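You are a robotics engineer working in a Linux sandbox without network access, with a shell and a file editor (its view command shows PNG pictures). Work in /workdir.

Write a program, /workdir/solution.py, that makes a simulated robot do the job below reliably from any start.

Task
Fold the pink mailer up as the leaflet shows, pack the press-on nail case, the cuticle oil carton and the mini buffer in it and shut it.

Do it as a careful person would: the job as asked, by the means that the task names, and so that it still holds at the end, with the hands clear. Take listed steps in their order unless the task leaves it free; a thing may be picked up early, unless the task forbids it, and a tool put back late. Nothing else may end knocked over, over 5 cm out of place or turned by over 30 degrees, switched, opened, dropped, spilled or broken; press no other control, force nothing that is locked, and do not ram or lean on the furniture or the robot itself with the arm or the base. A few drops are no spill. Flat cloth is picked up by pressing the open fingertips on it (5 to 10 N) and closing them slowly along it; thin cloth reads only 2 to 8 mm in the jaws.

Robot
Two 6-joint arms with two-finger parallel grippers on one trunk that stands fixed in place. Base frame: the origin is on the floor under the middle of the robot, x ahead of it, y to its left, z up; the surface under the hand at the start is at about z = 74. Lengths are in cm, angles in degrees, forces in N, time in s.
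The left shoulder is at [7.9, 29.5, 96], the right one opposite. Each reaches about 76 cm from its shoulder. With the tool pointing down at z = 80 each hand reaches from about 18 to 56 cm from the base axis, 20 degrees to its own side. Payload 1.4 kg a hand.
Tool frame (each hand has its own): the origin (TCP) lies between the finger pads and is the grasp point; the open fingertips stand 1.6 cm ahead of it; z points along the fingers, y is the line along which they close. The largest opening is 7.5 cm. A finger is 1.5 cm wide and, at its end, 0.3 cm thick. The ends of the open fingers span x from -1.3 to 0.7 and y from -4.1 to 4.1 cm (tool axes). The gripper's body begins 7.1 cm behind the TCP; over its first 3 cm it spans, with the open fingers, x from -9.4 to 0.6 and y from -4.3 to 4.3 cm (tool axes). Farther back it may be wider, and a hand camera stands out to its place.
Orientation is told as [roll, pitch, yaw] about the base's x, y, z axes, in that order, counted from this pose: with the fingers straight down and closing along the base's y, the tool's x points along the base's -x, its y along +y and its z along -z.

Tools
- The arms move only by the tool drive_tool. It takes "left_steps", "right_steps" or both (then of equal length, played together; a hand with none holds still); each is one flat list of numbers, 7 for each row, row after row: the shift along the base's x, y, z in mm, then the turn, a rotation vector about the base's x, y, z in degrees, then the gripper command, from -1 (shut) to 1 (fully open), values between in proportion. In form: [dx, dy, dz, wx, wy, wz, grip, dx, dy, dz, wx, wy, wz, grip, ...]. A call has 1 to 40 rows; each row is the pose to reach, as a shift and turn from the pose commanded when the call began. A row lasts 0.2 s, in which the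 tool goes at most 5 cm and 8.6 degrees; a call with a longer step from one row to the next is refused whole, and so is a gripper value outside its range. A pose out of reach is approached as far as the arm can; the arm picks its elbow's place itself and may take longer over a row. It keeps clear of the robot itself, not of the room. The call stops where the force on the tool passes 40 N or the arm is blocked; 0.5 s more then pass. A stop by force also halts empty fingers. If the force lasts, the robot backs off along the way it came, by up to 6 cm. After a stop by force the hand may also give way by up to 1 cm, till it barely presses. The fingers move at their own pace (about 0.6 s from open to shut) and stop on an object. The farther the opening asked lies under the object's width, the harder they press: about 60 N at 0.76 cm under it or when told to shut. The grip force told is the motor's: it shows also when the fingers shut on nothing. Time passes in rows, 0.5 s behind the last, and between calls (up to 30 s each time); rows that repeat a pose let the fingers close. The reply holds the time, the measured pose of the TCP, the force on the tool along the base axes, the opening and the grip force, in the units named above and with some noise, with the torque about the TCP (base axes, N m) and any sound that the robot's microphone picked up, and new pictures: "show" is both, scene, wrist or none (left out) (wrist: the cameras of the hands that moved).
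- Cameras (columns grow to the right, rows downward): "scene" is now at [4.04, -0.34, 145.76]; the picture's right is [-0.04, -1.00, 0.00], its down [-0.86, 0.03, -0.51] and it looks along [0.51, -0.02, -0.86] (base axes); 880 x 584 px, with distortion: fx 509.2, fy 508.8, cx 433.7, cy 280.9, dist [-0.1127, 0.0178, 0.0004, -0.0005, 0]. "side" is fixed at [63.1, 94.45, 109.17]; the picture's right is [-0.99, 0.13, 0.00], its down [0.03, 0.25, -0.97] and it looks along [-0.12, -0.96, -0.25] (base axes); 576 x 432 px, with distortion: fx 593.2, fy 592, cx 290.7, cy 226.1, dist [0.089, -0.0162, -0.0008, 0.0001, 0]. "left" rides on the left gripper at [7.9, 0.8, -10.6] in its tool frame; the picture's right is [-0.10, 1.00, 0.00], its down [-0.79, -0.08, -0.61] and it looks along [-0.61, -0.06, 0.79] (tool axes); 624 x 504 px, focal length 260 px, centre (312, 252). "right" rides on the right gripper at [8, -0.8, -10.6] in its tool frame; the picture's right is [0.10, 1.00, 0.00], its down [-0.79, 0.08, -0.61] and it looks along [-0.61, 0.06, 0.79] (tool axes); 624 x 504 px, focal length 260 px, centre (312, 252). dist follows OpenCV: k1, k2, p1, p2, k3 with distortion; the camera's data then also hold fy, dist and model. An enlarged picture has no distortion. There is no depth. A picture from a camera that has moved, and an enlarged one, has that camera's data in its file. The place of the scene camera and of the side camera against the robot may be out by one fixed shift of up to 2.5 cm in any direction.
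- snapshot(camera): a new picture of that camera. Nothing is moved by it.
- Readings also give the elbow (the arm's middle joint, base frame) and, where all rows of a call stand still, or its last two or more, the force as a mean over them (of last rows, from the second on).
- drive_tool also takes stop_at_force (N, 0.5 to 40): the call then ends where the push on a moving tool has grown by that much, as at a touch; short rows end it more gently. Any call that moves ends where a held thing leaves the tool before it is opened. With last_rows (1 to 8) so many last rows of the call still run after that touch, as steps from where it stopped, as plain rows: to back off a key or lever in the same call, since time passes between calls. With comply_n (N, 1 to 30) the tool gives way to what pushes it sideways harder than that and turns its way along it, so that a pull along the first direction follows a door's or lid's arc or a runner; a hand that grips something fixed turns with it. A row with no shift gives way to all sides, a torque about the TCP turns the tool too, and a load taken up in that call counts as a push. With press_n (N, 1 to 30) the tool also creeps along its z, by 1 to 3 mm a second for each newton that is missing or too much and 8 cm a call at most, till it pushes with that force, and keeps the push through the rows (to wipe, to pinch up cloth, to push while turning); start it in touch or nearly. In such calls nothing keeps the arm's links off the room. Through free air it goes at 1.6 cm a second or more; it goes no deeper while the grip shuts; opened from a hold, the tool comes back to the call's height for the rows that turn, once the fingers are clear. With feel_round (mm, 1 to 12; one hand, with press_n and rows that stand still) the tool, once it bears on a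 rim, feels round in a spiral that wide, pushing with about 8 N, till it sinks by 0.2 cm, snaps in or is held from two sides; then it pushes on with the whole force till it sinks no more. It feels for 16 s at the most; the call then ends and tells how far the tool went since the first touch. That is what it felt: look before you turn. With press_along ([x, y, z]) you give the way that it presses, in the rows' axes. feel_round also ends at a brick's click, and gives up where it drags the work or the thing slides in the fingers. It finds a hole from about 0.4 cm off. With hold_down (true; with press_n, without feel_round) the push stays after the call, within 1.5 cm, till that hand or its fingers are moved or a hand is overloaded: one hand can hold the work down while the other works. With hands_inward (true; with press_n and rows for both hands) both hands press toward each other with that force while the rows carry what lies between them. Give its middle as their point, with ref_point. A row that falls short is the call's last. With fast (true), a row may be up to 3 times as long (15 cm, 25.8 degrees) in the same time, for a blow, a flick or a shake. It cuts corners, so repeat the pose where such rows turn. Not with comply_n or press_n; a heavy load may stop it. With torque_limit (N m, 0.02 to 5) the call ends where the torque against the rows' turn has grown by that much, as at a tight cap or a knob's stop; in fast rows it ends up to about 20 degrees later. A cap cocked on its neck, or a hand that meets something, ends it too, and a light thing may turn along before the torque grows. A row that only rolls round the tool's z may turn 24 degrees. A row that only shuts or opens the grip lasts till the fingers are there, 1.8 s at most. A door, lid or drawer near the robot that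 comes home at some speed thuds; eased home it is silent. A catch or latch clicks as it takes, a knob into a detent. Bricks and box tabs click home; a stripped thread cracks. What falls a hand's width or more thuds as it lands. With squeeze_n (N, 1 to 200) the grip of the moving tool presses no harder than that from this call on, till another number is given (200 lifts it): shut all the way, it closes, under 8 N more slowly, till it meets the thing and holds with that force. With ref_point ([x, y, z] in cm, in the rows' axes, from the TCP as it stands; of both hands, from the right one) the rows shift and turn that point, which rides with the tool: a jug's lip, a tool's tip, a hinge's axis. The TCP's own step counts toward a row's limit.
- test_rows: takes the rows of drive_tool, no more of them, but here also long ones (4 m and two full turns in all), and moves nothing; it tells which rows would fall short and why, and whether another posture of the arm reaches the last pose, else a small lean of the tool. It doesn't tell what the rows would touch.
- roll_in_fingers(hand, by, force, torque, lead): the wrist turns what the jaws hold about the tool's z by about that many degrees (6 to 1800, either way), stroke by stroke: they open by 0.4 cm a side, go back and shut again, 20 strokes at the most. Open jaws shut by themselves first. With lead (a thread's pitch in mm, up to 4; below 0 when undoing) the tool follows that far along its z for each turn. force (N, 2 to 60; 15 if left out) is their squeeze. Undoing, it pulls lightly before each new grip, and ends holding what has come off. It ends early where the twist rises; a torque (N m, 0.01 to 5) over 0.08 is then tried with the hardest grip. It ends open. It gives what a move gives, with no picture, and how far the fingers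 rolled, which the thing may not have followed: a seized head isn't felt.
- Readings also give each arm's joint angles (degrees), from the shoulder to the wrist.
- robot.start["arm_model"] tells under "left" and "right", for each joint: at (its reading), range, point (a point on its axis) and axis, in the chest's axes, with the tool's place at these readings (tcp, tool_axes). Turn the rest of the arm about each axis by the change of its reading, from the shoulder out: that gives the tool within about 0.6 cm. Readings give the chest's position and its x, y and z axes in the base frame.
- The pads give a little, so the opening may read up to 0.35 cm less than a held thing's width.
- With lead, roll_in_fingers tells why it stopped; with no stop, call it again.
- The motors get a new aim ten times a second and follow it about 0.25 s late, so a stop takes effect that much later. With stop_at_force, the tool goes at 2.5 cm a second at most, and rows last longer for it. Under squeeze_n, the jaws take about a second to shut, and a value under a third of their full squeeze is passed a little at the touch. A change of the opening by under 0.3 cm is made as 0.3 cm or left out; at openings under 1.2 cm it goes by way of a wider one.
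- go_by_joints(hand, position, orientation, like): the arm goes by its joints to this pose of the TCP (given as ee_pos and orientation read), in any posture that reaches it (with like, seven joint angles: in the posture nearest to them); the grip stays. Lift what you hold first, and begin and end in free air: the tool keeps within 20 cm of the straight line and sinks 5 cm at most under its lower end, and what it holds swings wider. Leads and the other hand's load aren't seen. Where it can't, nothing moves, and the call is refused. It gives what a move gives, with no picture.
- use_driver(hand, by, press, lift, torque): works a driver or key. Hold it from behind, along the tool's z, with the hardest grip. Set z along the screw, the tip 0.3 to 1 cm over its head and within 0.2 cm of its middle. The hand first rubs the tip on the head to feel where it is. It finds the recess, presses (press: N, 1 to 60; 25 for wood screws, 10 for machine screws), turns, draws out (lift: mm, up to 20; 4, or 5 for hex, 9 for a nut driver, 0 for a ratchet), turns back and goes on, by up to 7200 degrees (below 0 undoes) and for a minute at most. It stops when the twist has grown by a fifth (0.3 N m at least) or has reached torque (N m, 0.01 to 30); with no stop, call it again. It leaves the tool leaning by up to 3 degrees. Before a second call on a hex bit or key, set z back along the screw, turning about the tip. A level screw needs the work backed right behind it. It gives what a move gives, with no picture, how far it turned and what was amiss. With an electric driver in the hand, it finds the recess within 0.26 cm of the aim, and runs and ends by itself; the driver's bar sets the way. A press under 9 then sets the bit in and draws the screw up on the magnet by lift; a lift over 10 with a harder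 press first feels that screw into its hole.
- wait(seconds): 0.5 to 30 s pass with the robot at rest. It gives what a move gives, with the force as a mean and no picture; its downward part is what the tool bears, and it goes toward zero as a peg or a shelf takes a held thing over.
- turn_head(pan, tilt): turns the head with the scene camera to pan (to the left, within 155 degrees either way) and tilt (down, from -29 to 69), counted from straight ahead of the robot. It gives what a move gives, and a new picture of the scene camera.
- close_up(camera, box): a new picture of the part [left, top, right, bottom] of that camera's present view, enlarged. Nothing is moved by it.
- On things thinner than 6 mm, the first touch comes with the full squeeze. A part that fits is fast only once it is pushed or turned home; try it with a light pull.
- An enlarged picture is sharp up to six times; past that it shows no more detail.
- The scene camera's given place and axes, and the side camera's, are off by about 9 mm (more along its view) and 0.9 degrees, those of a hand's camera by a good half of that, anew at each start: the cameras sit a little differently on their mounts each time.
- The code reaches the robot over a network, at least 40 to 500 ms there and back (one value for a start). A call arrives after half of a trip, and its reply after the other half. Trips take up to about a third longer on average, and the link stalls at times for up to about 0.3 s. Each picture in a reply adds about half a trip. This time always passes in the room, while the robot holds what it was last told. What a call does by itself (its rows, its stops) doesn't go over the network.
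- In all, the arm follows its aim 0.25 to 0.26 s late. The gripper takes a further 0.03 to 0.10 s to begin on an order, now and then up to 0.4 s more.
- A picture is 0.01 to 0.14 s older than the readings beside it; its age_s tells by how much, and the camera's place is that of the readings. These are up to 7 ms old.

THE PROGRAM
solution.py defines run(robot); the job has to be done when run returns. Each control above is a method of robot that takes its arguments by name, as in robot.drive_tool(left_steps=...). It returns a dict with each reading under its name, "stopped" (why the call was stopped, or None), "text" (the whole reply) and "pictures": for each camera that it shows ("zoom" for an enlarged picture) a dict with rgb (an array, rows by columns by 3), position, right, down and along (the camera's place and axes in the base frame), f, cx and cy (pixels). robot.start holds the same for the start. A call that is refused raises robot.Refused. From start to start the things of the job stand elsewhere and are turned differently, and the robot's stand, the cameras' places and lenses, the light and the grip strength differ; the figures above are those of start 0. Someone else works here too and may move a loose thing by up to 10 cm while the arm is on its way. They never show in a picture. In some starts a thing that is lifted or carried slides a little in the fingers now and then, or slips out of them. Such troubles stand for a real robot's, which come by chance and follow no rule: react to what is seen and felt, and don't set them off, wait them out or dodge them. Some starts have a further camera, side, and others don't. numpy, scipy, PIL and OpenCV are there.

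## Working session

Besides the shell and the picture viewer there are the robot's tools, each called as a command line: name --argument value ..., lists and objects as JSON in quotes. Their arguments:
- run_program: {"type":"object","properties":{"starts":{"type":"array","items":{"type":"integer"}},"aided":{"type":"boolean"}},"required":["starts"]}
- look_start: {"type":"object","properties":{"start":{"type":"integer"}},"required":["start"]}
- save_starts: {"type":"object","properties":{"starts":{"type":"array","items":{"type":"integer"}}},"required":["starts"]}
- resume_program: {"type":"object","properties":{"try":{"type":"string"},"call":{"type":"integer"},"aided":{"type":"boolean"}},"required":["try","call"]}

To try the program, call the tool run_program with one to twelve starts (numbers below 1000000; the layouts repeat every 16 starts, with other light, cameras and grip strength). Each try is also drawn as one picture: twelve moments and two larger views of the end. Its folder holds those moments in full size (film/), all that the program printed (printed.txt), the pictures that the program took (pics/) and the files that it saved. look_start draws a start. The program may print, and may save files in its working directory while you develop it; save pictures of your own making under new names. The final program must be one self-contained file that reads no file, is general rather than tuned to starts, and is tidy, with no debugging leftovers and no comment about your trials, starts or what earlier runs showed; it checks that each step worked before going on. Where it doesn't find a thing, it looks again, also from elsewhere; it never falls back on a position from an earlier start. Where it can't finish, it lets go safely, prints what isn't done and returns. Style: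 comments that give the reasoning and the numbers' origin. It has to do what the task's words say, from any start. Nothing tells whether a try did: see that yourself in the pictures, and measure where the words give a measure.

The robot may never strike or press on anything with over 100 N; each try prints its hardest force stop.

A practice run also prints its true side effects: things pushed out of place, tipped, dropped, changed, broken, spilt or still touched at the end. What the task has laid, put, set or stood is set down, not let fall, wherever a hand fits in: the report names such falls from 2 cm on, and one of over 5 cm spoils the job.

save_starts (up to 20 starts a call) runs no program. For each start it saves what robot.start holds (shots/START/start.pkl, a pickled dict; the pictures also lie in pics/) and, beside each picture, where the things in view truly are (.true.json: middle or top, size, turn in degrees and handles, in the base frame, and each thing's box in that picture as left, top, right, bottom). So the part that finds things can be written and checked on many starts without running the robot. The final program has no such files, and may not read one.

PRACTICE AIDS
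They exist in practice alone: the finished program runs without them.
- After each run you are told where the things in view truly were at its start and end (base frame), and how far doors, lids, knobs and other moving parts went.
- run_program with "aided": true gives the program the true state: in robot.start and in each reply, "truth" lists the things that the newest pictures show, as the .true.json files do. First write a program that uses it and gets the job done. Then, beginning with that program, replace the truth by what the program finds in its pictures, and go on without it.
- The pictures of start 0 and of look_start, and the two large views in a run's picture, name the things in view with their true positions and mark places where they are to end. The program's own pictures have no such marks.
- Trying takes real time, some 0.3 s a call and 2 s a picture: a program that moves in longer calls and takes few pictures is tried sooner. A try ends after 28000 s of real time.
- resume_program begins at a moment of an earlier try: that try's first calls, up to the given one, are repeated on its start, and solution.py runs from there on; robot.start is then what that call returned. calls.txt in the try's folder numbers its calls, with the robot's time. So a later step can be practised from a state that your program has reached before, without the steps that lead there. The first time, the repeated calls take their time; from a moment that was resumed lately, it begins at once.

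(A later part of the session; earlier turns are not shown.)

```bash
cd /workdir/src; cat i_bench.py j_fold.py
```

```text
# ---------------------------------------------------------------- keeping track

GAZES = ((-3, 60), (-25, 62), (22, 58), (-3, 45))  # pan and tilt; the first shows all that the hands can reach


class Eyes:
    """The head's camera tells where things are. A hand's camera tells where that hand is among them."""

    def __init__(self, robot):
        self.rig, self.space = Rig(robot), Space()
        self.hands = self.rig.hands
        self.mailer = self.wood = self.gaze = self.head = None
        self.head_turn, self.head_shift = np.eye(3), np.zeros(3)
        self.woods = {name: wood_colour(View(robot.start['pictures'][name])) for name in HANDS}

    def balls(self, name, pad=0.0):
        hand = self.hands[name]
        X, r, _ = body(name, *hand.pose, hand.opening)
        return X, r + pad

    def head_view(self, around=None, gaze=None):
        """The whole scene in a direction, or a close-up around some points."""
        if around is None:
            picture = self.rig.picture('scene') if gaze == self.gaze else self.rig.call('turn_head', pan=gaze[0], tilt=gaze[1])['pictures']['scene']
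        else:
            px, size = project(self.head, around), self.head['rgb'].shape[1::-1]
            box = *np.clip(px.min(0) - 30, 0, np.subtract(size, 60)), *np.clip(px.max(0) + 30, 60, size)
            picture = self.rig.call('close_up', camera='scene', box=[int(a) for a in box])['pictures']['zoom']
        view = View(picture, None, [ball for name in HANDS for ball in zip(*self.balls(name, 1.0))])
        view.turn, view.shift = self.head_turn, self.head_shift
        plate = [(CHEST[1][0] + 0.3, y, CHEST[1][2]) for y in range(-45, 46, 5)] + [(0, y, CHEST[1][2]) for y in (45, -45)]
        cv2.fillPoly(view.blind, [np.int32(project(view.camera, vec(plate)))], 1)
        if around is None:
            self.gaze, self.head = gaze, view.camera
        return view

    def hand_view(self, name):
        hand, picture = self.hands[name], self.rig.picture(name)
        p, R = hand.raw
        if hand.opening > 6 and len(hand.mounts) < 7:
            hand.mounts += [d for d in [mount_error(picture, p, R, hand.opening)] if d is not None]
        place = picture['position'] + R @ np.median(hand.mounts or [np.zeros(3)], 0)
        picture = {**picture, 'position': hand.pose[0] + hand.turn @ (place - p),
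                   **{k: hand.turn @ picture[k] for k in ('right', 'down', 'along')}}
        own = list(zip(*self.balls(name, 0.45)))[:len(BALLS) - 4]
        own += [(hand.pose[0] + hand.pose[1] @ point + UP, 1.8) for point in self.space.loads.get(name, ())]
        view = View(picture, hand.pose[0], own + list(zip(*self.balls(OTHER[name], 1.3))))
        # Many pictures show little but the mailer, so a camera keeps the most wooden colour that it has seen.
        self.woods[name] = min(self.woods[name], wood_colour(view), key=lambda wood: 2 * wood[0] - wood[1])
        return view

    def search(self, thing, view=None):
        """Find a thing near its last place or anywhere, turning the head if need be. Gives it and the view."""
        for gaze in GAZES:
            view = view or self.head_view(gaze=gaze)
            self.wood = self.wood or wood_colour(view)
            for radius, turn in ((13, 36), (42, 180)):
                found, score = find(view, self.wood, thing, radius, turn)
                if score > (0.3 if thing.name == CASE else 0.45) + 0.2 * (turn < 180):
                    return found, view
            view = None
        raise Failed(f'the {thing.name} is not to be seen')

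    def take_stock(self, **creases):
        """Find mailer, tray and table afresh. The head's camera is put where, on average, it agrees with the hands."""
        fixes = np.vstack([hand.fixes for hand in self.hands.values()])
        offset = fixes.sum(0) / max(len(fixes), 1) * (1, 1, 0, 0, 0, 0)
        self.head_shift = self.head_shift - offset[:3]
        for hand in self.hands.values():
            hand.fixes, hand.shift = hand.fixes - offset, hand.shift - offset[:3]
        mailer, view = self.search(self.mailer or Mailer((45, -5), 0))
        if self.mailer is None:
            # The flat blank's size and shape tell the camera's height and tilt.
            mailer = fit(view, mailer, turn=0.6, shift=1.5, place=9, yaw=9)[0]
            self.head_turn, self.head_shift = view.turn, view.shift
        else:
            close = self.head_view(mailer.rims())
            mailer = refine([close], fit(close, mailer, place=1, yaw=3, **doubts(mailer, 5, **creases))[0], **creases)
            mailer = fit(close, mailer, place=0.3, yaw=1, reach=1, **doubts(mailer, 3))[0]
        self.mailer, tray = mailer.settled(), self.search(self.space.things.get(TRAY) or Thing(TRAY, vec(55, 5, TABLE), 0), view)[0]
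        self.space.things[TRAY], self.space.table = tray, self.space.table or Table(view, self.wood, mailer, tray)
        self.space.table.map.middle -= offset[:3]

    def register(self, name, view, **creases):
        """Fit a hand's view to the mailer. If that takes more than a hand is ever off, the mailer has been moved."""
        def guesses():
            yield np.eye(3), ZERO, 1
            seen = find(view, self.woods[name], self.mailer, 6, 12)[0]
            turn = rot(UP, self.mailer.yaw - seen.yaw)
            yield turn, self.mailer.centre - view.pivot - turn @ (seen.centre - view.pivot), 1
            for shift in (ZERO, *1.5 * arm_plane(np.arange(0, 360, 90))[0]):
                yield np.eye(3), shift, 1.4
        fits, hand = [], self.hands[name]
        for view.turn, view.shift, doubt in guesses():
            mailer, found = fit(view, self.mailer, turn=2.5 * doubt, shift=0.7 * doubt, reach=2.5 * doubt, **doubts(self.mailer, 2.5, **creases))
            fits.append((agreement(view, mailer), found, mailer, view.turn, view.shift))
            view.turn, view.shift = np.eye(3), ZERO
            if found > (0.8 if len(hand.fixes) else 0.9):
                break
        _, found, mailer, view.turn, view.shift = max(fits, key=lambda result: result[0])
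        if found < 0.5 or norm(hand.shift + view.shift) > (3.5 if len(hand.fixes) > 4 else 5.5):
            raise Failed(f'the {name} hand does not see the mailer where it was')
        return mailer

    def look(self, name, **creases):
        """Put a hand's pose right by what its camera shows of the mailer, and the creases that it is to work on."""
        view = self.hand_view(name)
        self.mailer = self.register(name, view, **creases).settled()
        self.hands[name].put_right(view.shift, view.turn)

    def measure(self, name, **creases):
        """See with two cameras what has become of the creases that a hand has worked on."""
        head, view = self.head_view(self.mailer.rims()), self.hand_view(name)
        mailer, found = fit(head, self.mailer, place=0.7, yaw=2.5, **creases)
        if found > 0.6:
            self.mailer = self.mailer.moved(mailer.centre, mailer.yaw)
        mailer = refine([head, view], self.register(name, view, **creases), **creases)
        self.mailer = fit(view, mailer, turn=1, shift=0.3, reach=1, **doubts(mailer, 2.5))[0].settled()
        self.hands[name].put_right(view.shift, view.turn)


class Bench(Eyes):
    """Both hands at the mailer: getting about, holding it, and sliding it to where they can work on it."""

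    held = None

    def travel(self, name, p, R, jaws=None):
        """Go to a pose through free air. With no jaws given, the grip stays as it is."""
        hand = self.hands[name]
        if norm(p - hand.aim[0]) > 15 or norm(rotvec(R @ hand.aim[1].T)) > 45:
            hand.expect(R)
        self.space.skew[name], slim = hand.turn, None if jaws is None else min(jaws, hand.jaws)
        for _ in range(2):
            poses, room = self.space.route(name, hand.aim, (p, R), hand.opening if slim is None else slim, self.mailer, self.balls(OTHER[name]))
            if room > -0.3:
                self.rig.move(name, [Step(*pose, slim) for pose in poses] + [Step(jaws=jaws)], stride=3.5)
                hand.check_aim()
                return
            if not self.held or self.held.hand == name:
                self.park(OTHER[name])
        raise Failed(f'the {name} hand found no free way')

    def park(self, name):
        hand = self.hands[name]
        if norm(hand.aim[0] - PARKED[name][0]) > 6:
            if self.mailer:
                poses, _ = self.space.route(name, hand.aim, PARKED[name], hand.jaws, self.mailer, self.balls(OTHER[name]))
            else:
                poses = zip(*fk(name, np.linspace(hand.joints, ik(name, *PARKED[name])[0], 12)))
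            self.rig.move(name, [Step(*pose) for pose in poses] + [Step(jaws=WIDE)], stride=3.5, squeeze_n=200)
            hand.check_aim()

    def survey(self, **creases):
        self.let_go()
        for name in sorted(HANDS, key=lambda name: -self.hands[name].pose[0][2]):
            self.park(name)
        self.take_stock(**creases)

    def approach(self, plan):
        """Bring a hand to the first step of a plan. Its jaws stay open until its camera's mount is known."""
        step = plan.steps(self.mailer)[0]
        self.travel(plan.hand, step.p, step.R, WIDE if len(self.hands[plan.hand].mounts) < 3 else step.jaws)

    def touch_down(self, name, over, pressing):
        """Meet a surface at 2 cm a second, for a faster touch is a blow, and then press."""
        self.rig.move(name, [over])
        self.rig.move(name, [pressing._replace(push=-6 * UP)], stride=0.4)
        self.rig.move(name, [pressing], stride=0.8)

    def feel(self, name, level, most):
        """A fingertip that presses on something tells its own height better than the camera does."""
        hand = self.hands[name]
        p, R = hand.pose
        error = level - (p + fingertip(R, hand.opening, -UP) - corner_drop(R))[2]
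        hand.shift = hand.shift + np.clip(error, -most, most) * UP
        return error

    def grip(self, plan, name):
        """Close on a panel. Gives the rest of the plan's steps for the spot and the turn at which the jaws did close."""
        rig, hand, steps = self.rig, self.hands[plan.hand], plan.steps(self.mailer)
        rig.move(hand.name, steps[:2], stride=1.5)
        rig.settle(hand.name, steps[1])
        rig.go(hand.name, jaws=0)
        (p, R), (Q, t) = hand.pose, steps[2].mailer.frame(name)
        if norm(p - steps[1].p) > 2:
            raise Failed('the jaws did not get over the card')
        return list(plan.way.steps(self.mailer, Q.T @ R, ((p + TIP * R[:, 2] - t) @ Q)[:2]))[2:]

    def hold(self, plan, look=True):
        self.approach(plan)
        if not plan.way.pinched:
            if look:
                self.look(plan.hand)
            steps = plan.steps(self.mailer)
            self.touch_down(plan.hand, *steps[1:3])
            self.rig.move(plan.hand, steps[3:], stride=1.5)
        else:
            self.look(plan.hand, **{plan.way.pinched: 4})
            steps = self.grip(plan, plan.way.pinched)
            self.rig.move(plan.hand, steps[1:], stride=1.0)
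        self.held, self.mailer = plan, steps[-1].mailer

    def let_go(self):
        if self.held:
            name, pinched, self.held = self.held.hand, self.held.way.pinched, None
            p, R = self.hands[name].pose
            if pinched:
                self.rig.move(name, [Step(p, R), Step(jaws=3)], rest=3)
                self.rig.go(name, p - 6 * R[:, 2])
            else:
                self.rig.move(name, [Step(p + 0.5 * UP, R), Step(p + 4 * UP)])

    def back_off(self):
        """Whatever the hands were about: ease the push, open the jaws, and draw the fingers out along their length."""
        holder, self.held, self.space.loads = self.held and self.held.hand, None, {}
        for name in sorted(HANDS, key=lambda name: name == holder):
            hand = self.hands[name]
            if self.mailer and hand.pose[0][2] < TABLE + 26:
                # Bent card springs back and takes the soft hand along, so the aim follows it twice.
                for step in (lambda p, R: Step(), Step, Step, lambda p, R: Step(jaws=max(hand.opening + 1, 3), push=hand.push),
                             lambda p, R: Step(p - 7 * R[:, 2]), lambda p, R: Step(p + 3 * UP)):
                    with suppress(Failed):
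                        self.rig.move(name, [step(*hand.pose)], stride=1.2, rest=2)

    def plan(self, ways, holds):
        plan = choose(self.space, self.mailer, ways, holds, self.held)
        if not plan or plan.room < 0:
            raise Failed('the hands have no room')
        return plan

    def prepare(self, ways, holds):
        """Choose how to do a piece of work, hold the mailer for it, and bring the working hand over its start."""
        plan = self.plan(ways, holds)
        old, new = self.held, plan.hold
        if not (old and new and (old.way, old.i, old.hand) == (new.way, new.i, new.hand)):
            self.let_go()
            self.park(plan.hand if new else OTHER[plan.hand])
            if new:
                self.hold(new)
        self.approach(plan)
        return plan

    def stand(self, home, works):
        """Slide the mailer to a place near home where the hands have room for these works, unless it is at one."""
        for slides in range(4):
            goal = best_stand(self.space, self.mailer, home, works, 0.5 + 0.5 * slides)[1]
            if goal is self.mailer:
                return
            plan = plan_slide(self.space, self.mailer, goal)
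            self.let_go()
            self.park(OTHER[plan.hand])
            self.hold(plan)
            self.survey()


# ---------------------------------------------------------------- folding

class Folder(Bench):
    """Bending the creases. Each method ends by measuring what it has bent."""

    def bent(self, state, *names):
        """Expect the creases to spring back from the angles that they have in a state."""
        rests = {name: np.sign(state.angle[name]) * springs_back_to(abs(state.angle[name])) for name in names}
        self.mailer = self.mailer.but(**{name: max(rest, self.mailer.angle[name], key=abs) for name, rest in rests.items()})

    def flip(self, name, holds, force):
        plan = self.prepare([flip_up(name, force)], holds)
        rig, hand, out = self.rig, plan.hand, self.mailer.crease(name)[1]
        self.look(hand)
        rig.move(hand, plan.steps(self.mailer)[1:2])
        self.look(hand)
        steps = plan.steps(self.mailer)
        rig.settle(hand, steps[1], tries=1)
        rig.go(OTHER[hand], push=-20 * UP + brace(steps))
        with suppress(OutOfReach):
            rig.move(hand, steps[2:], stride=0.35)
        rig.move(hand, [Step(steps[-1].p + 4 * out), Step(steps[0].p + out + 2 * UP)])
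        rig.go(OTHER[hand], push=-20 * UP)
        self.bent(steps[-2].mailer, name)
        self.measure(hand, **{name: 10})

    def beside_edge(self, plan):
        """Stand a finger on the table, or at the height of a raised edge, just outside that edge."""
        steps = plan.steps(self.mailer)
        self.rig.move(plan.hand, [steps[0], Step(steps[1].p + 0.8 * UP)])
        self.rig.move(plan.hand, steps[1:2], stride=0.35)
        if steps[1].push.any():
            self.feel(plan.hand, TABLE, 0.6)
            self.rig.move(plan.hand, [Step(steps[1].p + 0.1 * UP)])
        return steps

    def get_under(self, ways, holds):
        """One hand rocks the mailer back, the other puts a finger under a flat panel, and the first holds the base."""
        rig, plan = self.rig, self.plan(ways, holds)
        hand, other, start = plan.hand, plan.hold.hand, plan.steps(self.mailer)[2]
        rock = alone(self.space, self.mailer, rock_back(), other, body(hand, start.p, start.R, WIDE)[:2], plan.hold.steps(self.mailer)[0].R)
        self.let_go()
        self.park(hand)
        self.approach(rock)
        self.look(other, back=5, lid=8)
        self.approach(plan)
        self.look(hand)
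        steps, rocking = self.beside_edge(plan), rock.steps(self.mailer)
        rig.move(other, rocking[:1])
        rig.move(other, rocking[1:], stride=0.5)
        rig.settle(other, rocking[-1])
        rig.move(hand, steps[2:3], stride=0.7)
        rig.settle(hand, steps[2])
        rig.move(other, rocking[1::-1], stride=0.7)
        self.hold(plan.hold, look=False)
        return plan, steps

    def sweep(self, ways, name, holds):
        if self.mailer.angle[name] > 5:
            plan = self.prepare(ways, holds)
            self.look(plan.hand, **{name: 5})
            steps = self.beside_edge(plan)
        else:
            plan, steps = self.get_under(ways, holds)
        rig, hand = self.rig, plan.hand
        rig.go(OTHER[hand], push=-17 * UP + brace(steps))
        rig.move(hand, steps[2:3], stride=0.35, rest=2)
        reached = rig.follow(hand, steps[2:])
        self.bent(reached, name)
        # Back the way it came, until the panel has stopped following.
        back = [Step(step.p, step.R) for step in steps[-2:1:-1] if self.mailer.angle[name] - 30 < step.mailer.angle[name] <= reached.angle[name]]
        rig.move(hand, back)
        rig.go(hand, self.hands[hand].aim[0] + 3 * self.mailer.across(name)[0] + 2 * UP)
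        rig.go(OTHER[hand], push=-17 * UP)
        # Near its end the front wall presses its ears backward against the side flaps.
        ears = dict.fromkeys(sorted(carried_by(name) - {name}), 11)
        self.mailer = self.mailer.but(**dict.fromkeys(ears, -15))
        self.measure(hand, **{name: 26}, **ears)

    def back_wall(self):
        plan = self.prepare(Z_FOLDS, [BY_BACK])
        rig, hand = self.rig, plan.hand
        self.look(hand, wingR=6)
        steps = self.grip(plan, 'wingR')
        rig.go(OTHER[hand], push=-21 * UP + brace(steps))
        reached = rig.follow(hand, steps, pace=1.6, most=6)
        self.bent(reached, 'back', 'lid')
        (Q, t), (held, at) = self.mailer.frame('wingR'), steps[-1].mailer.frame('wingR')
        p, R = t + Q @ held.T @ (steps[-1].p - at), Q @ held.T @ steps[-1].R
        back = [step._replace(push=ZERO) for step in steps[::-1] if self.mailer.angle['back'] < step.mailer.angle['back'] < reached.angle['back']]
        rig.move(hand, back + [Step(p, R)], stride=1.5)
        rig.go(hand, jaws=3.5)
        rig.go(hand, p - 6 * R[:, 2])
        rig.go(OTHER[hand], push=-17 * UP)

    def swing(self, name, bend, holds):
        plan = self.prepare([swing_in(name, bend)], holds)
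        rig, hand, wall = self.rig, plan.hand, PANELS[name][0]
        self.look(hand, **{name: 6, wall: 4})
        steps = plan.steps(self.mailer)
        rig.move(hand, steps[:2], stride=1.5)
        reached = rig.follow(hand, steps[1:], pace=1.8, most=2.5)
        self.bent(reached, name)
        back = [Step(step.p, step.R) for step in steps[-2:0:-1] if self.mailer.angle[name] - 35 < step.mailer.angle[name] <= reached.angle[name]]
        rig.move(hand, back, stride=1.5)
        rig.go(hand, self.hands[hand].aim[0] + 5.5 * UP, stride=1.5)
        self.measure(hand, **{name: 24})

    def tilt_for(self, plan, side):
        """The holding hand tilts the mailer by 8 degrees, so that the other can put its finger under the side flap."""
        rig, step = self.rig, plan.steps(self.mailer)[2]
        (p, R), Q, pivot = self.hands[plan.hold.hand].aim, rot(-SIGN[side] * self.mailer.v, 8), self.mailer.at(-SIGN[side] * 9.82, 0)
        rig.go(plan.hold.hand, pivot + Q @ (p - pivot), Q @ R, push=-5 * UP, stride=1)
        rig.move(plan.hand, [step], stride=0.7)
        rig.settle(plan.hand, step)
        rig.go(plan.hold.hand, p, R, push=-10 * UP, stride=0.7)

    def side_wall(self, side, holds):
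        plan = self.prepare([roll_over(side)], holds)
        rig, hand, creases = self.rig, plan.hand, [name + side for name in ('outer', 'top', 'inner')]
        self.look(hand)
        steps = plan.steps(self.mailer)
        rig.move(hand, steps[:2], stride=1.2)
        if self.mailer.angle[creases[0]] < 10:
            self.tilt_for(plan, side)
        half = max(len(steps) - 5, 2)
        if half > 2:
            self.mailer = rig.follow(hand, steps[2:half + 1], pace=2)
            # The wrist has turned far, and its error with it.
            self.look(hand, **dict.fromkeys(creases, 14))
            if self.mailer.angle[creases[0]] < 60:
                raise Failed('the outer wall did not rise')
        rig.follow(hand, steps[half:-1], pace=2, most=3)
        rig.move(hand, steps[-1:], stride=0.4)
        rig.settle(hand, steps[-1])
        rig.go(hand, jaws=0, rest=3)
        if self.hands[hand].opening > 2 * CARD:
            self.mailer = self.mailer.but(**dict.fromkeys(creases + ['front', 'back', 'fear' + side, 'bear' + side], 90))
        # Under the full squeeze the inner wall can't slide down into its slots.
        rig.go(hand, squeeze_n=10, rest=2)
        rig.go(hand, push=-14 * UP, stride=1)
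        rig.move(hand, steps[-1:], squeeze_n=200, rest=2)
        rig.go(hand, steps[-1].p - 7 * steps[-1].R[:, 2])

    def press_tabs(self, side, force):
        plan = self.prepare([press_top(side, force)], [])
        self.look(plan.hand)
        steps = plan.steps(self.mailer)
        self.rig.move(plan.hand, steps[1:2])
        self.rig.settle(plan.hand, steps[1], within=0.12)
        self.touch_down(plan.hand, Step(), steps[2]._replace(p=self.hands[plan.hand].aim[0] - UP))
        self.rig.move(plan.hand, steps[1::-1])

    def bend_tuck(self):
        plan = self.prepare([BEND_TUCK], [AT_FRONT])
        rig, hand = self.rig, plan.hand
        self.look(hand, lid=8, tuck=8)
        steps = self.grip(plan, 'tuck')
        self.mailer = self.mailer.but(tuck=max(55, self.mailer.angle['tuck']))
        for step in steps[1:]:
            rig.move(hand, [step], stride=1.2)
        rig.go(hand, jaws=4.5, rest=2)
        rig.go(hand, steps[-1].p - 6 * steps[-1].R[:, 2])
        self.measure(hand, lid=8, tuck=15)

    def hem(self, name):
        plan = self.prepare([hem(name)], [AT_FRONT])
        rig, hand = self.rig, plan.hand
        self.look(hand, **{'lid': 6, name: 6})
        steps = plan.steps(self.mailer)
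        rig.move(hand, steps[:2])
        rig.settle(hand, steps[1])
        rig.follow(hand, steps[1:-3], pace=1.5, most=3)
        rig.go(hand, jaws=0, rest=3)
        self.bent(steps[-3].mailer, name)
        # The flap springs up between the fingers and would wedge in jaws that are not wide open.
        rig.move(hand, steps[-2:-1], stride=0.8, rest=2)
        rig.move(hand, steps[-1:])
        self.measure(hand, **{'lid': 8, name: 12})

    def shut(self):
        plan = self.prepare([tuck_in()], [])
        rig, hand = self.rig, self.hands[plan.hand]
        self.look(hand.name, lid=8, tuck=8)
        steps = plan.steps(self.mailer)
        rig.move(hand.name, steps[:2], stride=1)
        rig.settle(hand.name, steps[1])
        rig.move(hand.name, steps[2:7], stride=0.8)
        rest, self.mailer = self.mailer, steps[6].mailer
        self.look(hand.name, lid=8, tuck=10)
        tuck, slope = self.mailer.angle['tuck'], np.degrees(np.arccos(abs(hand.pose[1][:, 1] @ self.mailer.across('lid')[0])))
        spot = (hand.opening - CARD) * sin(vec(slope, tuck - slope)) / sin(tuck)
        self.mailer = rest.but(lid=42)
        for step in list(plan.way.steps(self.mailer, plan.way.turn[plan.i], spot))[7:]:
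            rig.move(hand.name, [step], stride=0.8)
        # The flap only catches behind the front wall under a firm push.
        for force in (15, 26):
            rig.go(hand.name, push=-force * UP, stride=0.8)
        p, R = hand.pose
        rig.move(hand.name, [Step(p, R), Step(p + 11 * UP)], stride=0.7)
```

```bash
cd /workdir/src; cat g_plan.py; sed -n 1,200p h_ways.py
```

```text
# ---------------------------------------------------------------- planning

ROOMY = 2.5                                      # more clearance than this is no better
CHEST = vec(-50, -50, 78.5), vec(17.1, 50, 86.4)  # the plate under the arms, and the centimetre round it that the robot guards
PARKED = {name: fk(name, vec(-25, 0, 75, 68, 90, 0)) for name in HANDS}  # high at the sides, out of the head's view
# A hand is steered by its fingertips, so a gap counts for more there than at the wrist. They may touch what they work on.
WORTH = np.r_[np.interp(BALLS[:, 2], (-8, 1.6), (1, 3)), np.ones(9)]
BULK = np.flatnonzero(np.r_[(BALLS[:, 3] > 1) | (BALLS[:, 2] > 1), np.ones(9)])  # the balls that can meet the other arm
AT_WORK = np.r_[np.where(BALLS[:, 2] > -3, 9, 0), np.zeros(9)]
PINCHING = np.where(np.arange(len(WORTH)) < FINGER_BALLS, 9, 0)


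def ball_gaps(X, r, Y, s):
    """The least gap between each set of balls X[i] and the balls Y."""
    squares = dot(X, X)[..., None] + dot(Y, Y) - 2 * X @ Y.T
    return (np.sqrt(np.maximum(squares, 0)) - s - r[:, None]).min((-1, -2))


def worry(room):
    """The cost of a clearance. Added up, these costs keep one narrow place from excusing another."""
    return 3 * np.exp(-np.clip(room, -9, 9) / 1.5)


def brace(steps):
    """A hand that presses the mailer down also pushes against half of the other's level push, or it would be dragged along."""
    return -0.5 * np.reshape([step.push + 0 * step.p for step in steps[2:]], (-1, 3)).mean(0) * (1, 1, 0)


class Space:
    """Where an arm may be: inside its limits, and clear of robot, table, mailer and whatever else stands there."""

    def __init__(self):
        self.table, self.things, self.loads = None, {}, {}
        self.skew = {name: np.eye(3) for name in HANDS}

    def commanded(self, hand, P, R, push):
        """The joint angles that the robot is asked for. It is these that it keeps in range and clear of itself."""
        q = ik(hand, P, self.skew[hand].T @ R)[0]
        return q + give(hand, q, push + 0 * P)

    def bulk(self, hand, P, R, jaws, push):
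        X, r, _ = body(hand, *fk(hand, self.commanded(hand, P, R, push)), jaws)
        return np.float32(X[:, BULK]), np.float32(r[BULK])

    def reach(self, hand, P, R, push=ZERO):
        """The room to the joints' limits, 5 degrees to the centimetre."""
        room = (ik(hand, P, self.skew[hand].T @ R)[1] - 3) / 5
        if push.any():
            q = self.commanded(hand, P, R, 1.2 * push)
            room = np.minimum(room, np.minimum(q - RANGES[:, 0], RANGES[:, 1] - q).min(-1) / 5 + 1.5)
        return room

    def gap(self, X, mailer, way=None):
        """How far points are from the table, the mailer and the low things. Panels that lie flat are part of the table."""
        gaps = {name: mailer.gap(name, X) for name in PANELS if mailer.outline(name)[:, 2].max() > TABLE + 0.7}
        gaps.update({name: thing.gap(X) for name, thing in self.things.items()}, table=X[..., 2] - TABLE)
        return np.min([gap + (way.allowance(name) if way else 0) for name, gap in gaps.items()], 0)

    def room(self, hand, P, R, jaws, mailer, way=None, other=None):
        """The clearance of poses in cm."""
        X, r, _ = body(hand, P, R, jaws)
        near, far = self.gap(X, mailer, way), np.minimum(box_gap(X, *CHEST), self.table.gap(X))
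        room = np.minimum(np.minimum((near - r) * WORTH, far - r).min(-1), self.reach(hand, P, R))
        if hand in self.loads:
            room = np.minimum(room, 1.5 * self.gap(P[:, None] + self.loads[hand] @ np.swapaxes(R, -1, -2), mailer).min(-1))
        return room if other is None else np.minimum(room, ball_gaps(X, r, *other) - 1)

    def standing_room(self, mailer):
        """How far the mailer is from other things, and its base from the table's edge."""
        X = mailer.rims()
        gaps = [self.table.map.read(self.table.free, X), self.table.map.read(self.table.inside, mailer.outline('base')) + 4.5, box_gap(X, *CHEST)]
        return min(gap.min() for gap in gaps + [thing.gap(X) for thing in self.things.values()])

    def rate(self, hand, steps, way, other=None):
        """The least clearance along the steps for each of the choices that they hold."""
        room = np.minimum(np.min([self.reach(hand, step.p, step.R, step.push) for step in steps], 0), ROOMY)
        for step in steps:
            i = np.flatnonzero(room > -0.5)
            room[i] = np.minimum(room[i], self.room(hand, step.p[i], step.R[i], step.jaws, step.mailer, way, other))
            if step.push.any():
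                X, r = self.bulk(hand, step.p[i], step.R[i], step.jaws, (1.2 * step.push + 0 * step.p)[i])
                room[i] = np.minimum(room[i], (box_gap(X, *CHEST) - r).min(-1) - 0.3)
        return room

    def route(self, hand, start, goal, jaws, mailer, other):
        """Poses that lead from one pose to another through free air, and their least clearance."""
        def lifted(pose, rise, back):
            p, R = pose
            return [(p + rise * k * (UP * (1 - back) - R[:, 2] * back), R) for k in (.25, .5, .75, 1)]
        lifts = [(0, 0), (4, 0), (4, 1), (9, 0), (9, 1)]
        vias = list(product((0, 6, 13, 22), (0, 0.35, 0.75)))
        parked, best = ik(hand, *PARKED[hand])[0], None
        for first, last, (rise, inward) in sorted(product(lifts, lifts, vias), key=lambda c: c[0][0] + c[1][0] + c[2][0] + 25 * c[2][1]):
            up, down = lifted(start, *first), lifted(goal, *last)[::-1]
            a, b = ik(hand, *up[-1])[0], ik(hand, *down[0])[0]
            p, R = fk(hand, (a + b) / 2 * (1 - inward) + parked * inward)
            via, k = ik(hand, p + rise * UP, R)[0], np.linspace(0, 1, 2 + int(np.abs(b - a).max() / 7 + rise / 2 + 10 * inward))[:, None]
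            poses = up + list(zip(*fk(hand, a + (b - a) * k + 4 * k * (1 - k) * (via - (a + b) / 2)))) + down + [goal]
            P, R = map(np.array, zip(*poses))
            room = self.room(hand, P, R, jaws, mailer, None, other)
            # The ends are as close to things as the work needs; from there the clearance has to grow.
            wanted = np.min([np.full(len(P), 2.0)] + [room[i] + 0.3 * norm(P - P[i]) for i in (0, -1)], 0)
            lack = (wanted - room).max() + max(0.0, min(room[0], 0) - room.min())
            if best is None or lack < best[0] - 0.1:
                best = lack, poses, room.min() - min(room[0], 0)
            if best[0] < 0.25:
                break
        return best[1:]


def turns(out, leans, tilts, twists):
    """Tool axes in the mailer's frame, and a cost: leaning toward out and along the crease, closing along out."""
    out = vec(*out, 0)
    lean, tilt, twist = vec(list(product(leans, tilts, twists))).T
    along = np.cross(UP, out)
    R = spin(np.outer(lean, along)) @ spin(np.outer(tilt, out)) @ spin(np.outer(twist, UP)) @ axes(-UP, along)
    return R, np.abs(lean - leans[0]) / 80 + np.abs(tilt) / 80 + np.abs(wrap(twist, 180)) / 200


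def leaning(leans, headings=8, rolls=12):
    """Tool axes that lean by these angles in every direction and are rolled every way, and their leans."""
    lean, heading, roll = vec([c for c in product(leans, np.arange(headings) * 360 / headings, np.arange(rolls) * 360 / rolls)
                               if c[0] or not c[1]]).T
    return spin(arm_plane(heading)[0] * lean[:, None]) @ spin(np.outer(roll, UP)) @ axes(-UP, vec(1, 0, 0)), lean


class Way:
    """A piece of work and the ways to do it. steps(mailer, turn, spot) gives its poses, for one choice or for many."""

    def __init__(self, steps, turned, spots, touching=(), pinched=None, cost=0.0):
        self.steps, self.touching, self.pinched = steps, touching, pinched
        self.turn, self.cost = np.repeat(turned[0], len(spots), 0), np.add.outer(turned[1], cost + np.zeros(len(spots))).ravel()
        self.spot = np.tile(vec(spots), (len(turned[0]), 1))

    def allowance(self, name):
        return PINCHING if name == self.pinched else AT_WORK * (name in self.touching)


class Plan:
    """One way, the hand that takes it, and the other hand's hold."""

    def __init__(self, way, i, hand, hold, room, score):
        self.way, self.i, self.hand, self.hold, self.room, self.score = way, i, hand, hold, room, score

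    def steps(self, mailer):
        return list(self.way.steps(mailer, self.way.turn[self.i], self.way.spot[self.i]))


def alone(space, mailer, way, hand, other, like=None):
    """The best way for one hand beside the balls of the other arm, with the tool turned much like a given one."""
    steps = list(way.steps(mailer, way.turn, way.spot))
    room = space.rate(hand, steps, way, other)
    score = -worry(room) - way.cost - (0 if like is None else norm(rotvec(steps[0].R @ like.T)) / 60)
    i = np.argmax(np.where(room > 0, score, room - 99))
    return Plan(way, i, hand, None, room[i], score[i])


def hold_options(space, mailer, holds, hand, states, held):
    """The holds that have room in all these states of the mailer, cheapest first: cost, room, way, number, pose, jaws and push."""
    options = []
    for hold in holds:
        first, second, *_, last = hold.steps(mailer, hold.turn, hold.spot)
        room = space.rate(hand, [first, second] + [last._replace(mailer=state) for state in states], hold)
        cost = hold.cost + worry(room) - 0.8 * (np.arange(len(room)) == held.i if held and held.way is hold and held.hand == hand else 0)
        options += [(cost[j], room[j], hold, j, last.p[j], last.R[j], last.jaws, last.push) for j in np.flatnonzero(room > -0.5)]
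    return sorted(options, key=lambda option: option[0])[:400]


def choose(space, mailer, ways, holds, held=None):
    """The best pair of a way to work and a hold for the other hand. held is a hold that a hand has already."""
    best = None

    def beats(cost):
        return -cost > (best.score + 0.03 if best else -99)
    for way, hand in product(ways, HANDS):
        steps = list(way.steps(mailer, way.turn, way.spot))
        room = space.rate(hand, steps, way)
        cost = way.cost + worry(room)
        order = [i for i in np.argsort(cost) if room[i] > -0.5 and beats(cost[i])]
        # The cheapest choices are much alike, and may all be in the holder's way.
        order = order[:15] + order[15:215:1 + len(order[15:215]) // 45]
        if order and not holds:
            best = Plan(way, order[0], hand, None, room[order[0]], -cost[order[0]])
        options = order and hold_options(space, mailer, holds, OTHER[hand], [steps[k].mailer for k in (0, len(steps) // 2, -1)], held)
        if not options:
            continue
        costs, rooms, kinds, numbers, P, R, jaws, pushes = map(np.array, zip(*options))
        # The arms have to stay apart both as they are and as they are commanded.
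        holder = [space.bulk(OTHER[hand], P, R, jaws, led * (pushes + brace(steps) * (pushes[:, 2:] < -15))) for led in (0, 1)]
        for i in order:
            j = np.flatnonzero(beats(costs + cost[i] + worry(4)))
            if len(j):
                *poses, push = map(np.array, zip(*[(step.p[i], step.R[i], step.jaws, (step.push + 0 * step.p)[i]) for step in steps]))
                gaps = np.min([ball_gaps(Y[j], r, space.bulk(hand, *poses, led * push)[0].reshape(-1, 3), np.tile(r, len(steps))) - 1.2 - 0.8 * led
                               for led, (Y, r) in enumerate(holder)], 0)
                total = cost[i] + costs[j] + worry(np.minimum(gaps, 4))
                k = np.argmin(total)
                if beats(total[k]):
                    hold = Plan(kinds[j[k]], numbers[j[k]], OTHER[hand], None, rooms[j[k]], 0)
                    best = Plan(way, i, hand, hold, min(room[i], hold.room, gaps[k]), -total[k])
    return best


# ---------------------------------------------------------------- ways to handle card

SWEEP_JAWS = 3.5
ROCK = 16
SLANTS = (0, -15, 15, -30, 30, -45, 45)
GRIP_OF_TABLE = 0.65  # friction of card on the table, from the force while dragging
# Places on the free edges for a finger, clear of the thumb notch and of the tabs.
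EDGE = {'front': [(u, -12.2) for u in (-4, 4)],
        **{'inner' + side: [(s * 22.85, 0)] for side, s in SIGN.items()},
        **{'wing' + side: [(s * 14, 19)] for side, s in SIGN.items()}}


def press_on(spots, force=22, path=(), tray=None, jaws=0):
    """Fingertips stand on the mailer's base or in the tray, to hold it or to drag it along a path. Open, they can turn it too."""
    def steps(mailer, turn, spot):
        def pose(thing):
            R = thing.R @ turn
            return thing.centre + spot @ thing.R[:, :2].T + (TRAY_FLOOR if tray else CARD) * UP - R[..., 2] * TIP + corner_drop(R), R
        p, R = pose(tray or mailer)
        yield Step(p + (6 if tray else 4) * UP, R, jaws, ZERO, mailer)
        yield Step(p + UP, R, jaws, ZERO, mailer)
        yield Step(p, R, jaws, -force * UP, mailer)
        for before, state in zip(path, path[1:]):
            drag = GRIP_OF_TABLE * unit(pose(state)[0] - pose(before)[0])
            yield Step(*pose(state), jaws, force * (drag - UP), mailer if tray else state)
    R, lean = leaning((0, 15, 30, 45) if tray else (0, 11, 22, 32), 12 if jaws else 8)
    level = np.abs(R[:, 2, 1]) * jaws < 0.1
    return Way(steps, (R[level], 0.7 * (lean[level] / 32) ** 2), spots, ('table', TRAY) if tray else ('table',))


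def rock_back():
    """Shut fingertips press on the raised lid. The mailer rocks about its back crease, and what lay flat leaves the table."""
    def steps(mailer, turn, spot):
        R, rocked = mailer.R @ turn, mailer.but(base=ROCK)
        offset = corner_drop(R) - R[..., 2] * TIP
        yield Step(mailer.on('lid', spot, CARD / 2) + offset + 3 * UP, R, 0, ZERO, mailer)
        yield Step(mailer.on('lid', spot, CARD / 2) + offset, R, 0, ZERO, mailer)
        yield Step(rocked.on('lid', spot, CARD / 2) + offset, R, 0, ZERO, rocked)
    R, lean = leaning((0, 11, 22, 32))
    return Way(steps, (R, lean / 100), [(0, 19), (0, 16.5)], ('lid',))


def flip_up(name, force):
    """The outer finger's pad slides against a flat edge, bears hard on it, and carries it up by friction."""
    def steps(mailer, turn, spot):
        R, out = mailer.R @ turn, mailer.crease(name)[1]
        offset = corner_drop(R) - fingertip(R, WIDE, out) - CARD / 2 * UP
        p = mailer.on(name, spot) * (1, 1, 0) + (TABLE + CARD / 2) * UP + offset
        yield Step(p + out + 4 * UP, R, WIDE, ZERO, mailer)
        yield Step(p + out + 0.8 * UP, R, WIDE, ZERO, mailer)
        yield Step(p + out, R, WIDE, -5 * UP, mailer)
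        yield Step(p, R, WIDE, -5 * UP - force * out, mailer)
        for angle, share in ((16, 1), (30, 1), (45, 0.8), (60, 0.4)):
            state = mailer.but(**{name: angle})
            yield Step(state.on(name, spot) + offset, R, WIDE, -share * force * out, state)
    # The least lean that keeps the inner finger off the card: the edge slips sooner with more.
    return Way(steps, turns(PANELS[name][2], (6.5,), (0, -12, 12, -24, 24, -34, 34), (0, 180)), EDGE[name], ('table', name))


def bearing(mailer, name, spot, R, depth, jaws):
    """Where the TCP is when the outer finger bears on a panel's outer face, so far in from its free edge.

    While the panel is flatter than the finger, it is the edge that lies on the finger.
    """
    edge, out = mailer.on(name, spot, -CARD / 2), mailer.crease(name)[1]
    along, face = mailer.across(name)
    finger = -R[..., 2]
    return edge - depth * np.where(dot(finger, face)[..., None] > 0, finger, along) - fingertip(R, jaws, out)


def sweep_over(name, bend, length, rest, cost=0.0):
    """The outer finger goes under a raised panel, leaning, and comes upright as it pushes the panel round its level crease.

    Upright, it keeps its height however the load makes the soft wrist lag.
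    """
    def steps(mailer, turn, spot):
        rest, (crease, out, up) = mailer.angle[name], mailer.crease(name)
        jaws = SWEEP_JAWS if rest > 5 else WIDE
        mailer = mailer if rest > 5 else mailer.but(**{name: 17})
        width = dot(mailer.on(name, spot) - crease, mailer.across(name)[0])[..., None]

        def turned(angle):
            return rot(np.cross(up, out), np.interp(angle, (35, 80), (27, 0))) @ mailer.R @ turn
        R = turned(rest)
        bite = np.clip((mailer.on(name, spot)[..., 2:] - TABLE - 0.3 - corner_drop(R)[..., 2:]) / -R[..., 2:, 2], 0, 1.8)
        p, down = bearing(mailer, name, spot, R, bite, jaws), 4 * (bite < 1.8)
        yield Step(p + 2 * out + 4 * UP, R, jaws, ZERO, mailer)
        yield Step(p + 2 * out, R, jaws, -down * UP, mailer)
        # A low edge stays on the finger by friction, which takes a push toward the crease.
        stick = np.interp(rest, (22, 35), (6, 0))
        yield Step(p + 0.1 * UP, R, jaws, -stick * out * (rest > 5), mailer)
        for angle in [a for a in (25, 45, 65, 85, 110, 132, 152) if mailer.angle[name] + 7 < a < bend - 10] + [bend]:
            state, depth = mailer.but(**{name: angle}), np.interp(angle, (110, 132), (2, 1.4))
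            along, face = state.across(name)
            # The push is that for a soft crease: too much would send the finger up and over the edge.
            push = 0.7 * face * crease_torque(length, angle, rest) / (width - depth * (angle > 80)) - along * np.interp(angle, (35, 80), (stick, 0))
            yield Step(bearing(state, name, spot, turned(angle), depth, SWEEP_JAWS), turned(angle), SWEEP_JAWS, push, state)
    # Under a low edge there is no room for a slanting fingertip.
    tilts, twists = ((0, -15, 15), (0, 180)) if rest < 20 else ((0, -18, 18, -32, 32), (0, 180, 20, -20, 160, 200))
    return Way(steps, turns(PANELS[name][2], (6, 15, -3), tilts, twists), EDGE[name], ('table', name), cost=cost)


def roll_over(side):
    """The inner finger carries a side flap up and over; the outer one comes down behind the outer wall and backs it."""
    outer, top, inner = (name + side for name in ('outer', 'top', 'inner'))

    def steps(mailer, turn, spot):
        out, mailer, rest = mailer.crease(outer)[1], mailer.but(back=90), (mailer.angle[outer], mailer.angle[top] + mailer.angle[inner])
        # Angles of the outer wall and of the two creases of its top together, as equally stiff creases share a push.
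        stages = np.clip([(6, 10), (25, 25), (45, 42), (68, 58), (84, 75), (88, 100), (90, 125), (90, 150)], np.minimum(rest, (90, 125)), None)
        for k, (wall, fold) in enumerate(np.unique(stages, axis=0)):
            state, slope = mailer.but(**{outer: wall, top: fold / 2, inner: fold / 2, 'fear' + side: 90, 'bear' + side: 90}), wall + fold
            R = rot(np.cross(UP, out), np.interp(slope, (50, 125), (34, 0))) @ mailer.R @ turn
            # It ends off the middle, so that the finger's heel is clear of the walls.
            v = np.interp(slope, (16, 160), (0, 2)) * turn[..., 1, :1]
            edge, (along, face) = state.on(inner, spot + v * (0, 1), -CARD / 2), state.across(inner)
            tip = edge - np.where(dot(R[..., 2], face)[..., None] < 0, -(2.0 if k == 0 else 2.8) * R[..., 2] - 0.6 * out, 1.9 * along - 0.15 * out)
            jaws = 0 if slope < 130 else min(WIDE, dot(state.crease(top)[0] - state.on(inner, (SIGN[side] * 21, 0)), out) + np.interp(fold, (100, 150), (3, 0.6)))
            p = tip - fingertip(R, jaws, -out)
            if k == 0:
                start = p + (2.5 * out if slope < 110 else 1.5 * UP)
                yield Step(start + 4 * UP, R, jaws, ZERO, mailer)
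                yield Step(start, R, jaws, ZERO, mailer)
            yield Step(p, R, jaws, face * crease_torque(11, fold / 2) / 4.2 * (fold < 120), state)
        # The tabs only reach their slots when the fingers squeeze close to them.
        state = mailer.but(**{outer: 90, top: 90, inner: 90})
        yield Step(state.on(outer, (SIGN[side] * 11.3, 0) + v * (0, 1), 0.35) - TIP * R[..., 2], R, 2.6, ZERO, state)
    return Way(steps, turns(PANELS[outer][2], (0,), (0, -15, 15, -28, 28), (0, 180)), EDGE[inner], ('table', outer, top, inner, 'fear' + side, 'bear' + side))


def swing_in(name, bend, loose=False):
    """Shut fingers reach down beside an upright ear and push it round its crease. A loose wall is one that nothing holds."""
    wall, radii = PANELS[name][0], BALLS[:FINGER_BALLS, 3]
    (s, _), (_, t) = PANELS[name][2], PANELS[wall][2]

    def against(state, R, spot):
        """The TCP's place when the fingers, which widen upward, touch the ear, and the spots of the blank that they nearly touch."""
        p, (Q, origin) = state.on(name, spot[..., :2]) - TIP * R[..., 2], state.frame(name)
        X = p[..., None, :] + BALLS[:FINGER_BALLS, :3] @ np.swapaxes(R, -1, -2)
        outside, over = state.beside(name, X)
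        depth = np.where(outside < radii / 2, over + radii + CARD / 2, 0)
        most = depth.max(-1)[..., None]
        return p - most * Q[:, 2], np.where((depth > most - 0.15)[..., None], np.abs((X - origin) @ Q), np.nan)

    def steps(mailer, turn, spot):
        rest, slope = mailer.angle[name], mailer.angle[wall]
        for angle in np.linspace(rest, bend, 2 + int((bend - rest) / 20)):
            # The first push also raises a wall that leans out. Later the hand may roll along with the ear.
            state = mailer.but(**{name: angle, wall: np.interp(angle, (rest, rest + 20, bend), (slope, max(slope, 72), max(slope, 50)))})
            R, face = mailer.R @ turn @ spin(spot[..., 2:] * s * t * np.interp(angle, (20, 150), (0, 1)) * UP), state.across(name)[1]
            p = against(state, R, spot)[0]
            p = p + np.maximum(TABLE + 1.2 - (p + TIP * R[..., 2] - corner_drop(R))[..., 2:], 0) * UP
            if angle == rest:
                start = p - 1.4 * unit(face * (1, 1, 0))
                yield Step(start - 6 * R[..., 2], R, 0, ZERO, mailer)
                yield Step(start, R, 0, ZERO, mailer)
            yield Step(p, R, 0, 0.8 * crease_torque(5.65, angle, rest) / 3.8 * face, state)
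    R, lean = leaning((0, 14, 28, 42))
    heel = atan2(t * R[:, 1, 0], -s * R[:, 0, 0])
    keep = np.abs(heel + 25) < 90
    spots = [(s * 13.5, t * (7.8 if loose else 8.8), roll) for roll in (0, 45, 90)]
    way = Way(steps, (R[keep], (lean / 40 + np.abs(heel + 15) / 120)[keep]), spots, (name, wall, 'table'), cost=(0, 0.15, 0.4))
    if loose:
        # The higher on the ear and the nearer to its crease the push, the more it is the wall that turns, until the ear jams.
        touched = against(Mailer(ZERO, 0, **{wall: 74, name: 15}), way.turn, way.spot)[1]
        way.cost = way.cost / 2 + 4 * np.nanmax((touched[..., 1] - 5.9) / np.maximum(touched[..., 0] - 9.5, 1), -1)
    return way


def pinch(mailer, name, turn, spot):
    """The pose of a hand whose fingertips reach to a spot of a panel; turn is given in the panel's frame."""
    R = mailer.frame(name)[0] @ turn
    return mailer.on(name, spot, 0.35 * name.startswith('outer')) - TIP * R[..., 2], R


def in_plane(out, slants):
    """Tool axes, in a panel's frame, that come over its edge on one side and close on its faces, and their cost."""
    out = vec(*out, 0)
    slant, side = vec(list(product(slants, (1, -1)))).T
    return spin(np.outer(slant, UP)) @ axes(-out + 0 * side[:, None], np.outer(side, np.cross(UP, out))), np.abs(slant) / 100


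def take_wall(name, spots, path=()):
    """An upright wall is pinched from above, to keep it and the mailer in place or to slide them along a path."""
    def steps(mailer, turn, spot):
        # A crease that is bent a little farther springs back, but one that is opened stays open.
        mailer = mailer.but(**{name: np.clip(92, mailer.angle[name], mailer.angle[name] + 8 * (name in HANDLES))})
        p, R = pinch(mailer, name, turn, spot)
        yield Step(p - 6 * R[..., 2], R, 3, ZERO, mailer)
        yield Step(p, R, 3, ZERO, mailer)
        yield Step(p, R, 0, ZERO, mailer)
        for state in path:
            state = mailer.moved(state.centre, state.yaw)
            yield Step(*pinch(state, name, turn, spot), 0, -2 * UP, state)
    layers = [layer + name[-1] for layer in ('top', 'inner', 'fear', 'bear') if name.startswith('outer')]
    return Way(steps, in_plane(PANELS[name][2], SLANTS), spots, layers, name)


def take_ear(side):
    """A back ear is pinched and set upright together with its wall, which also holds the mailer."""
```

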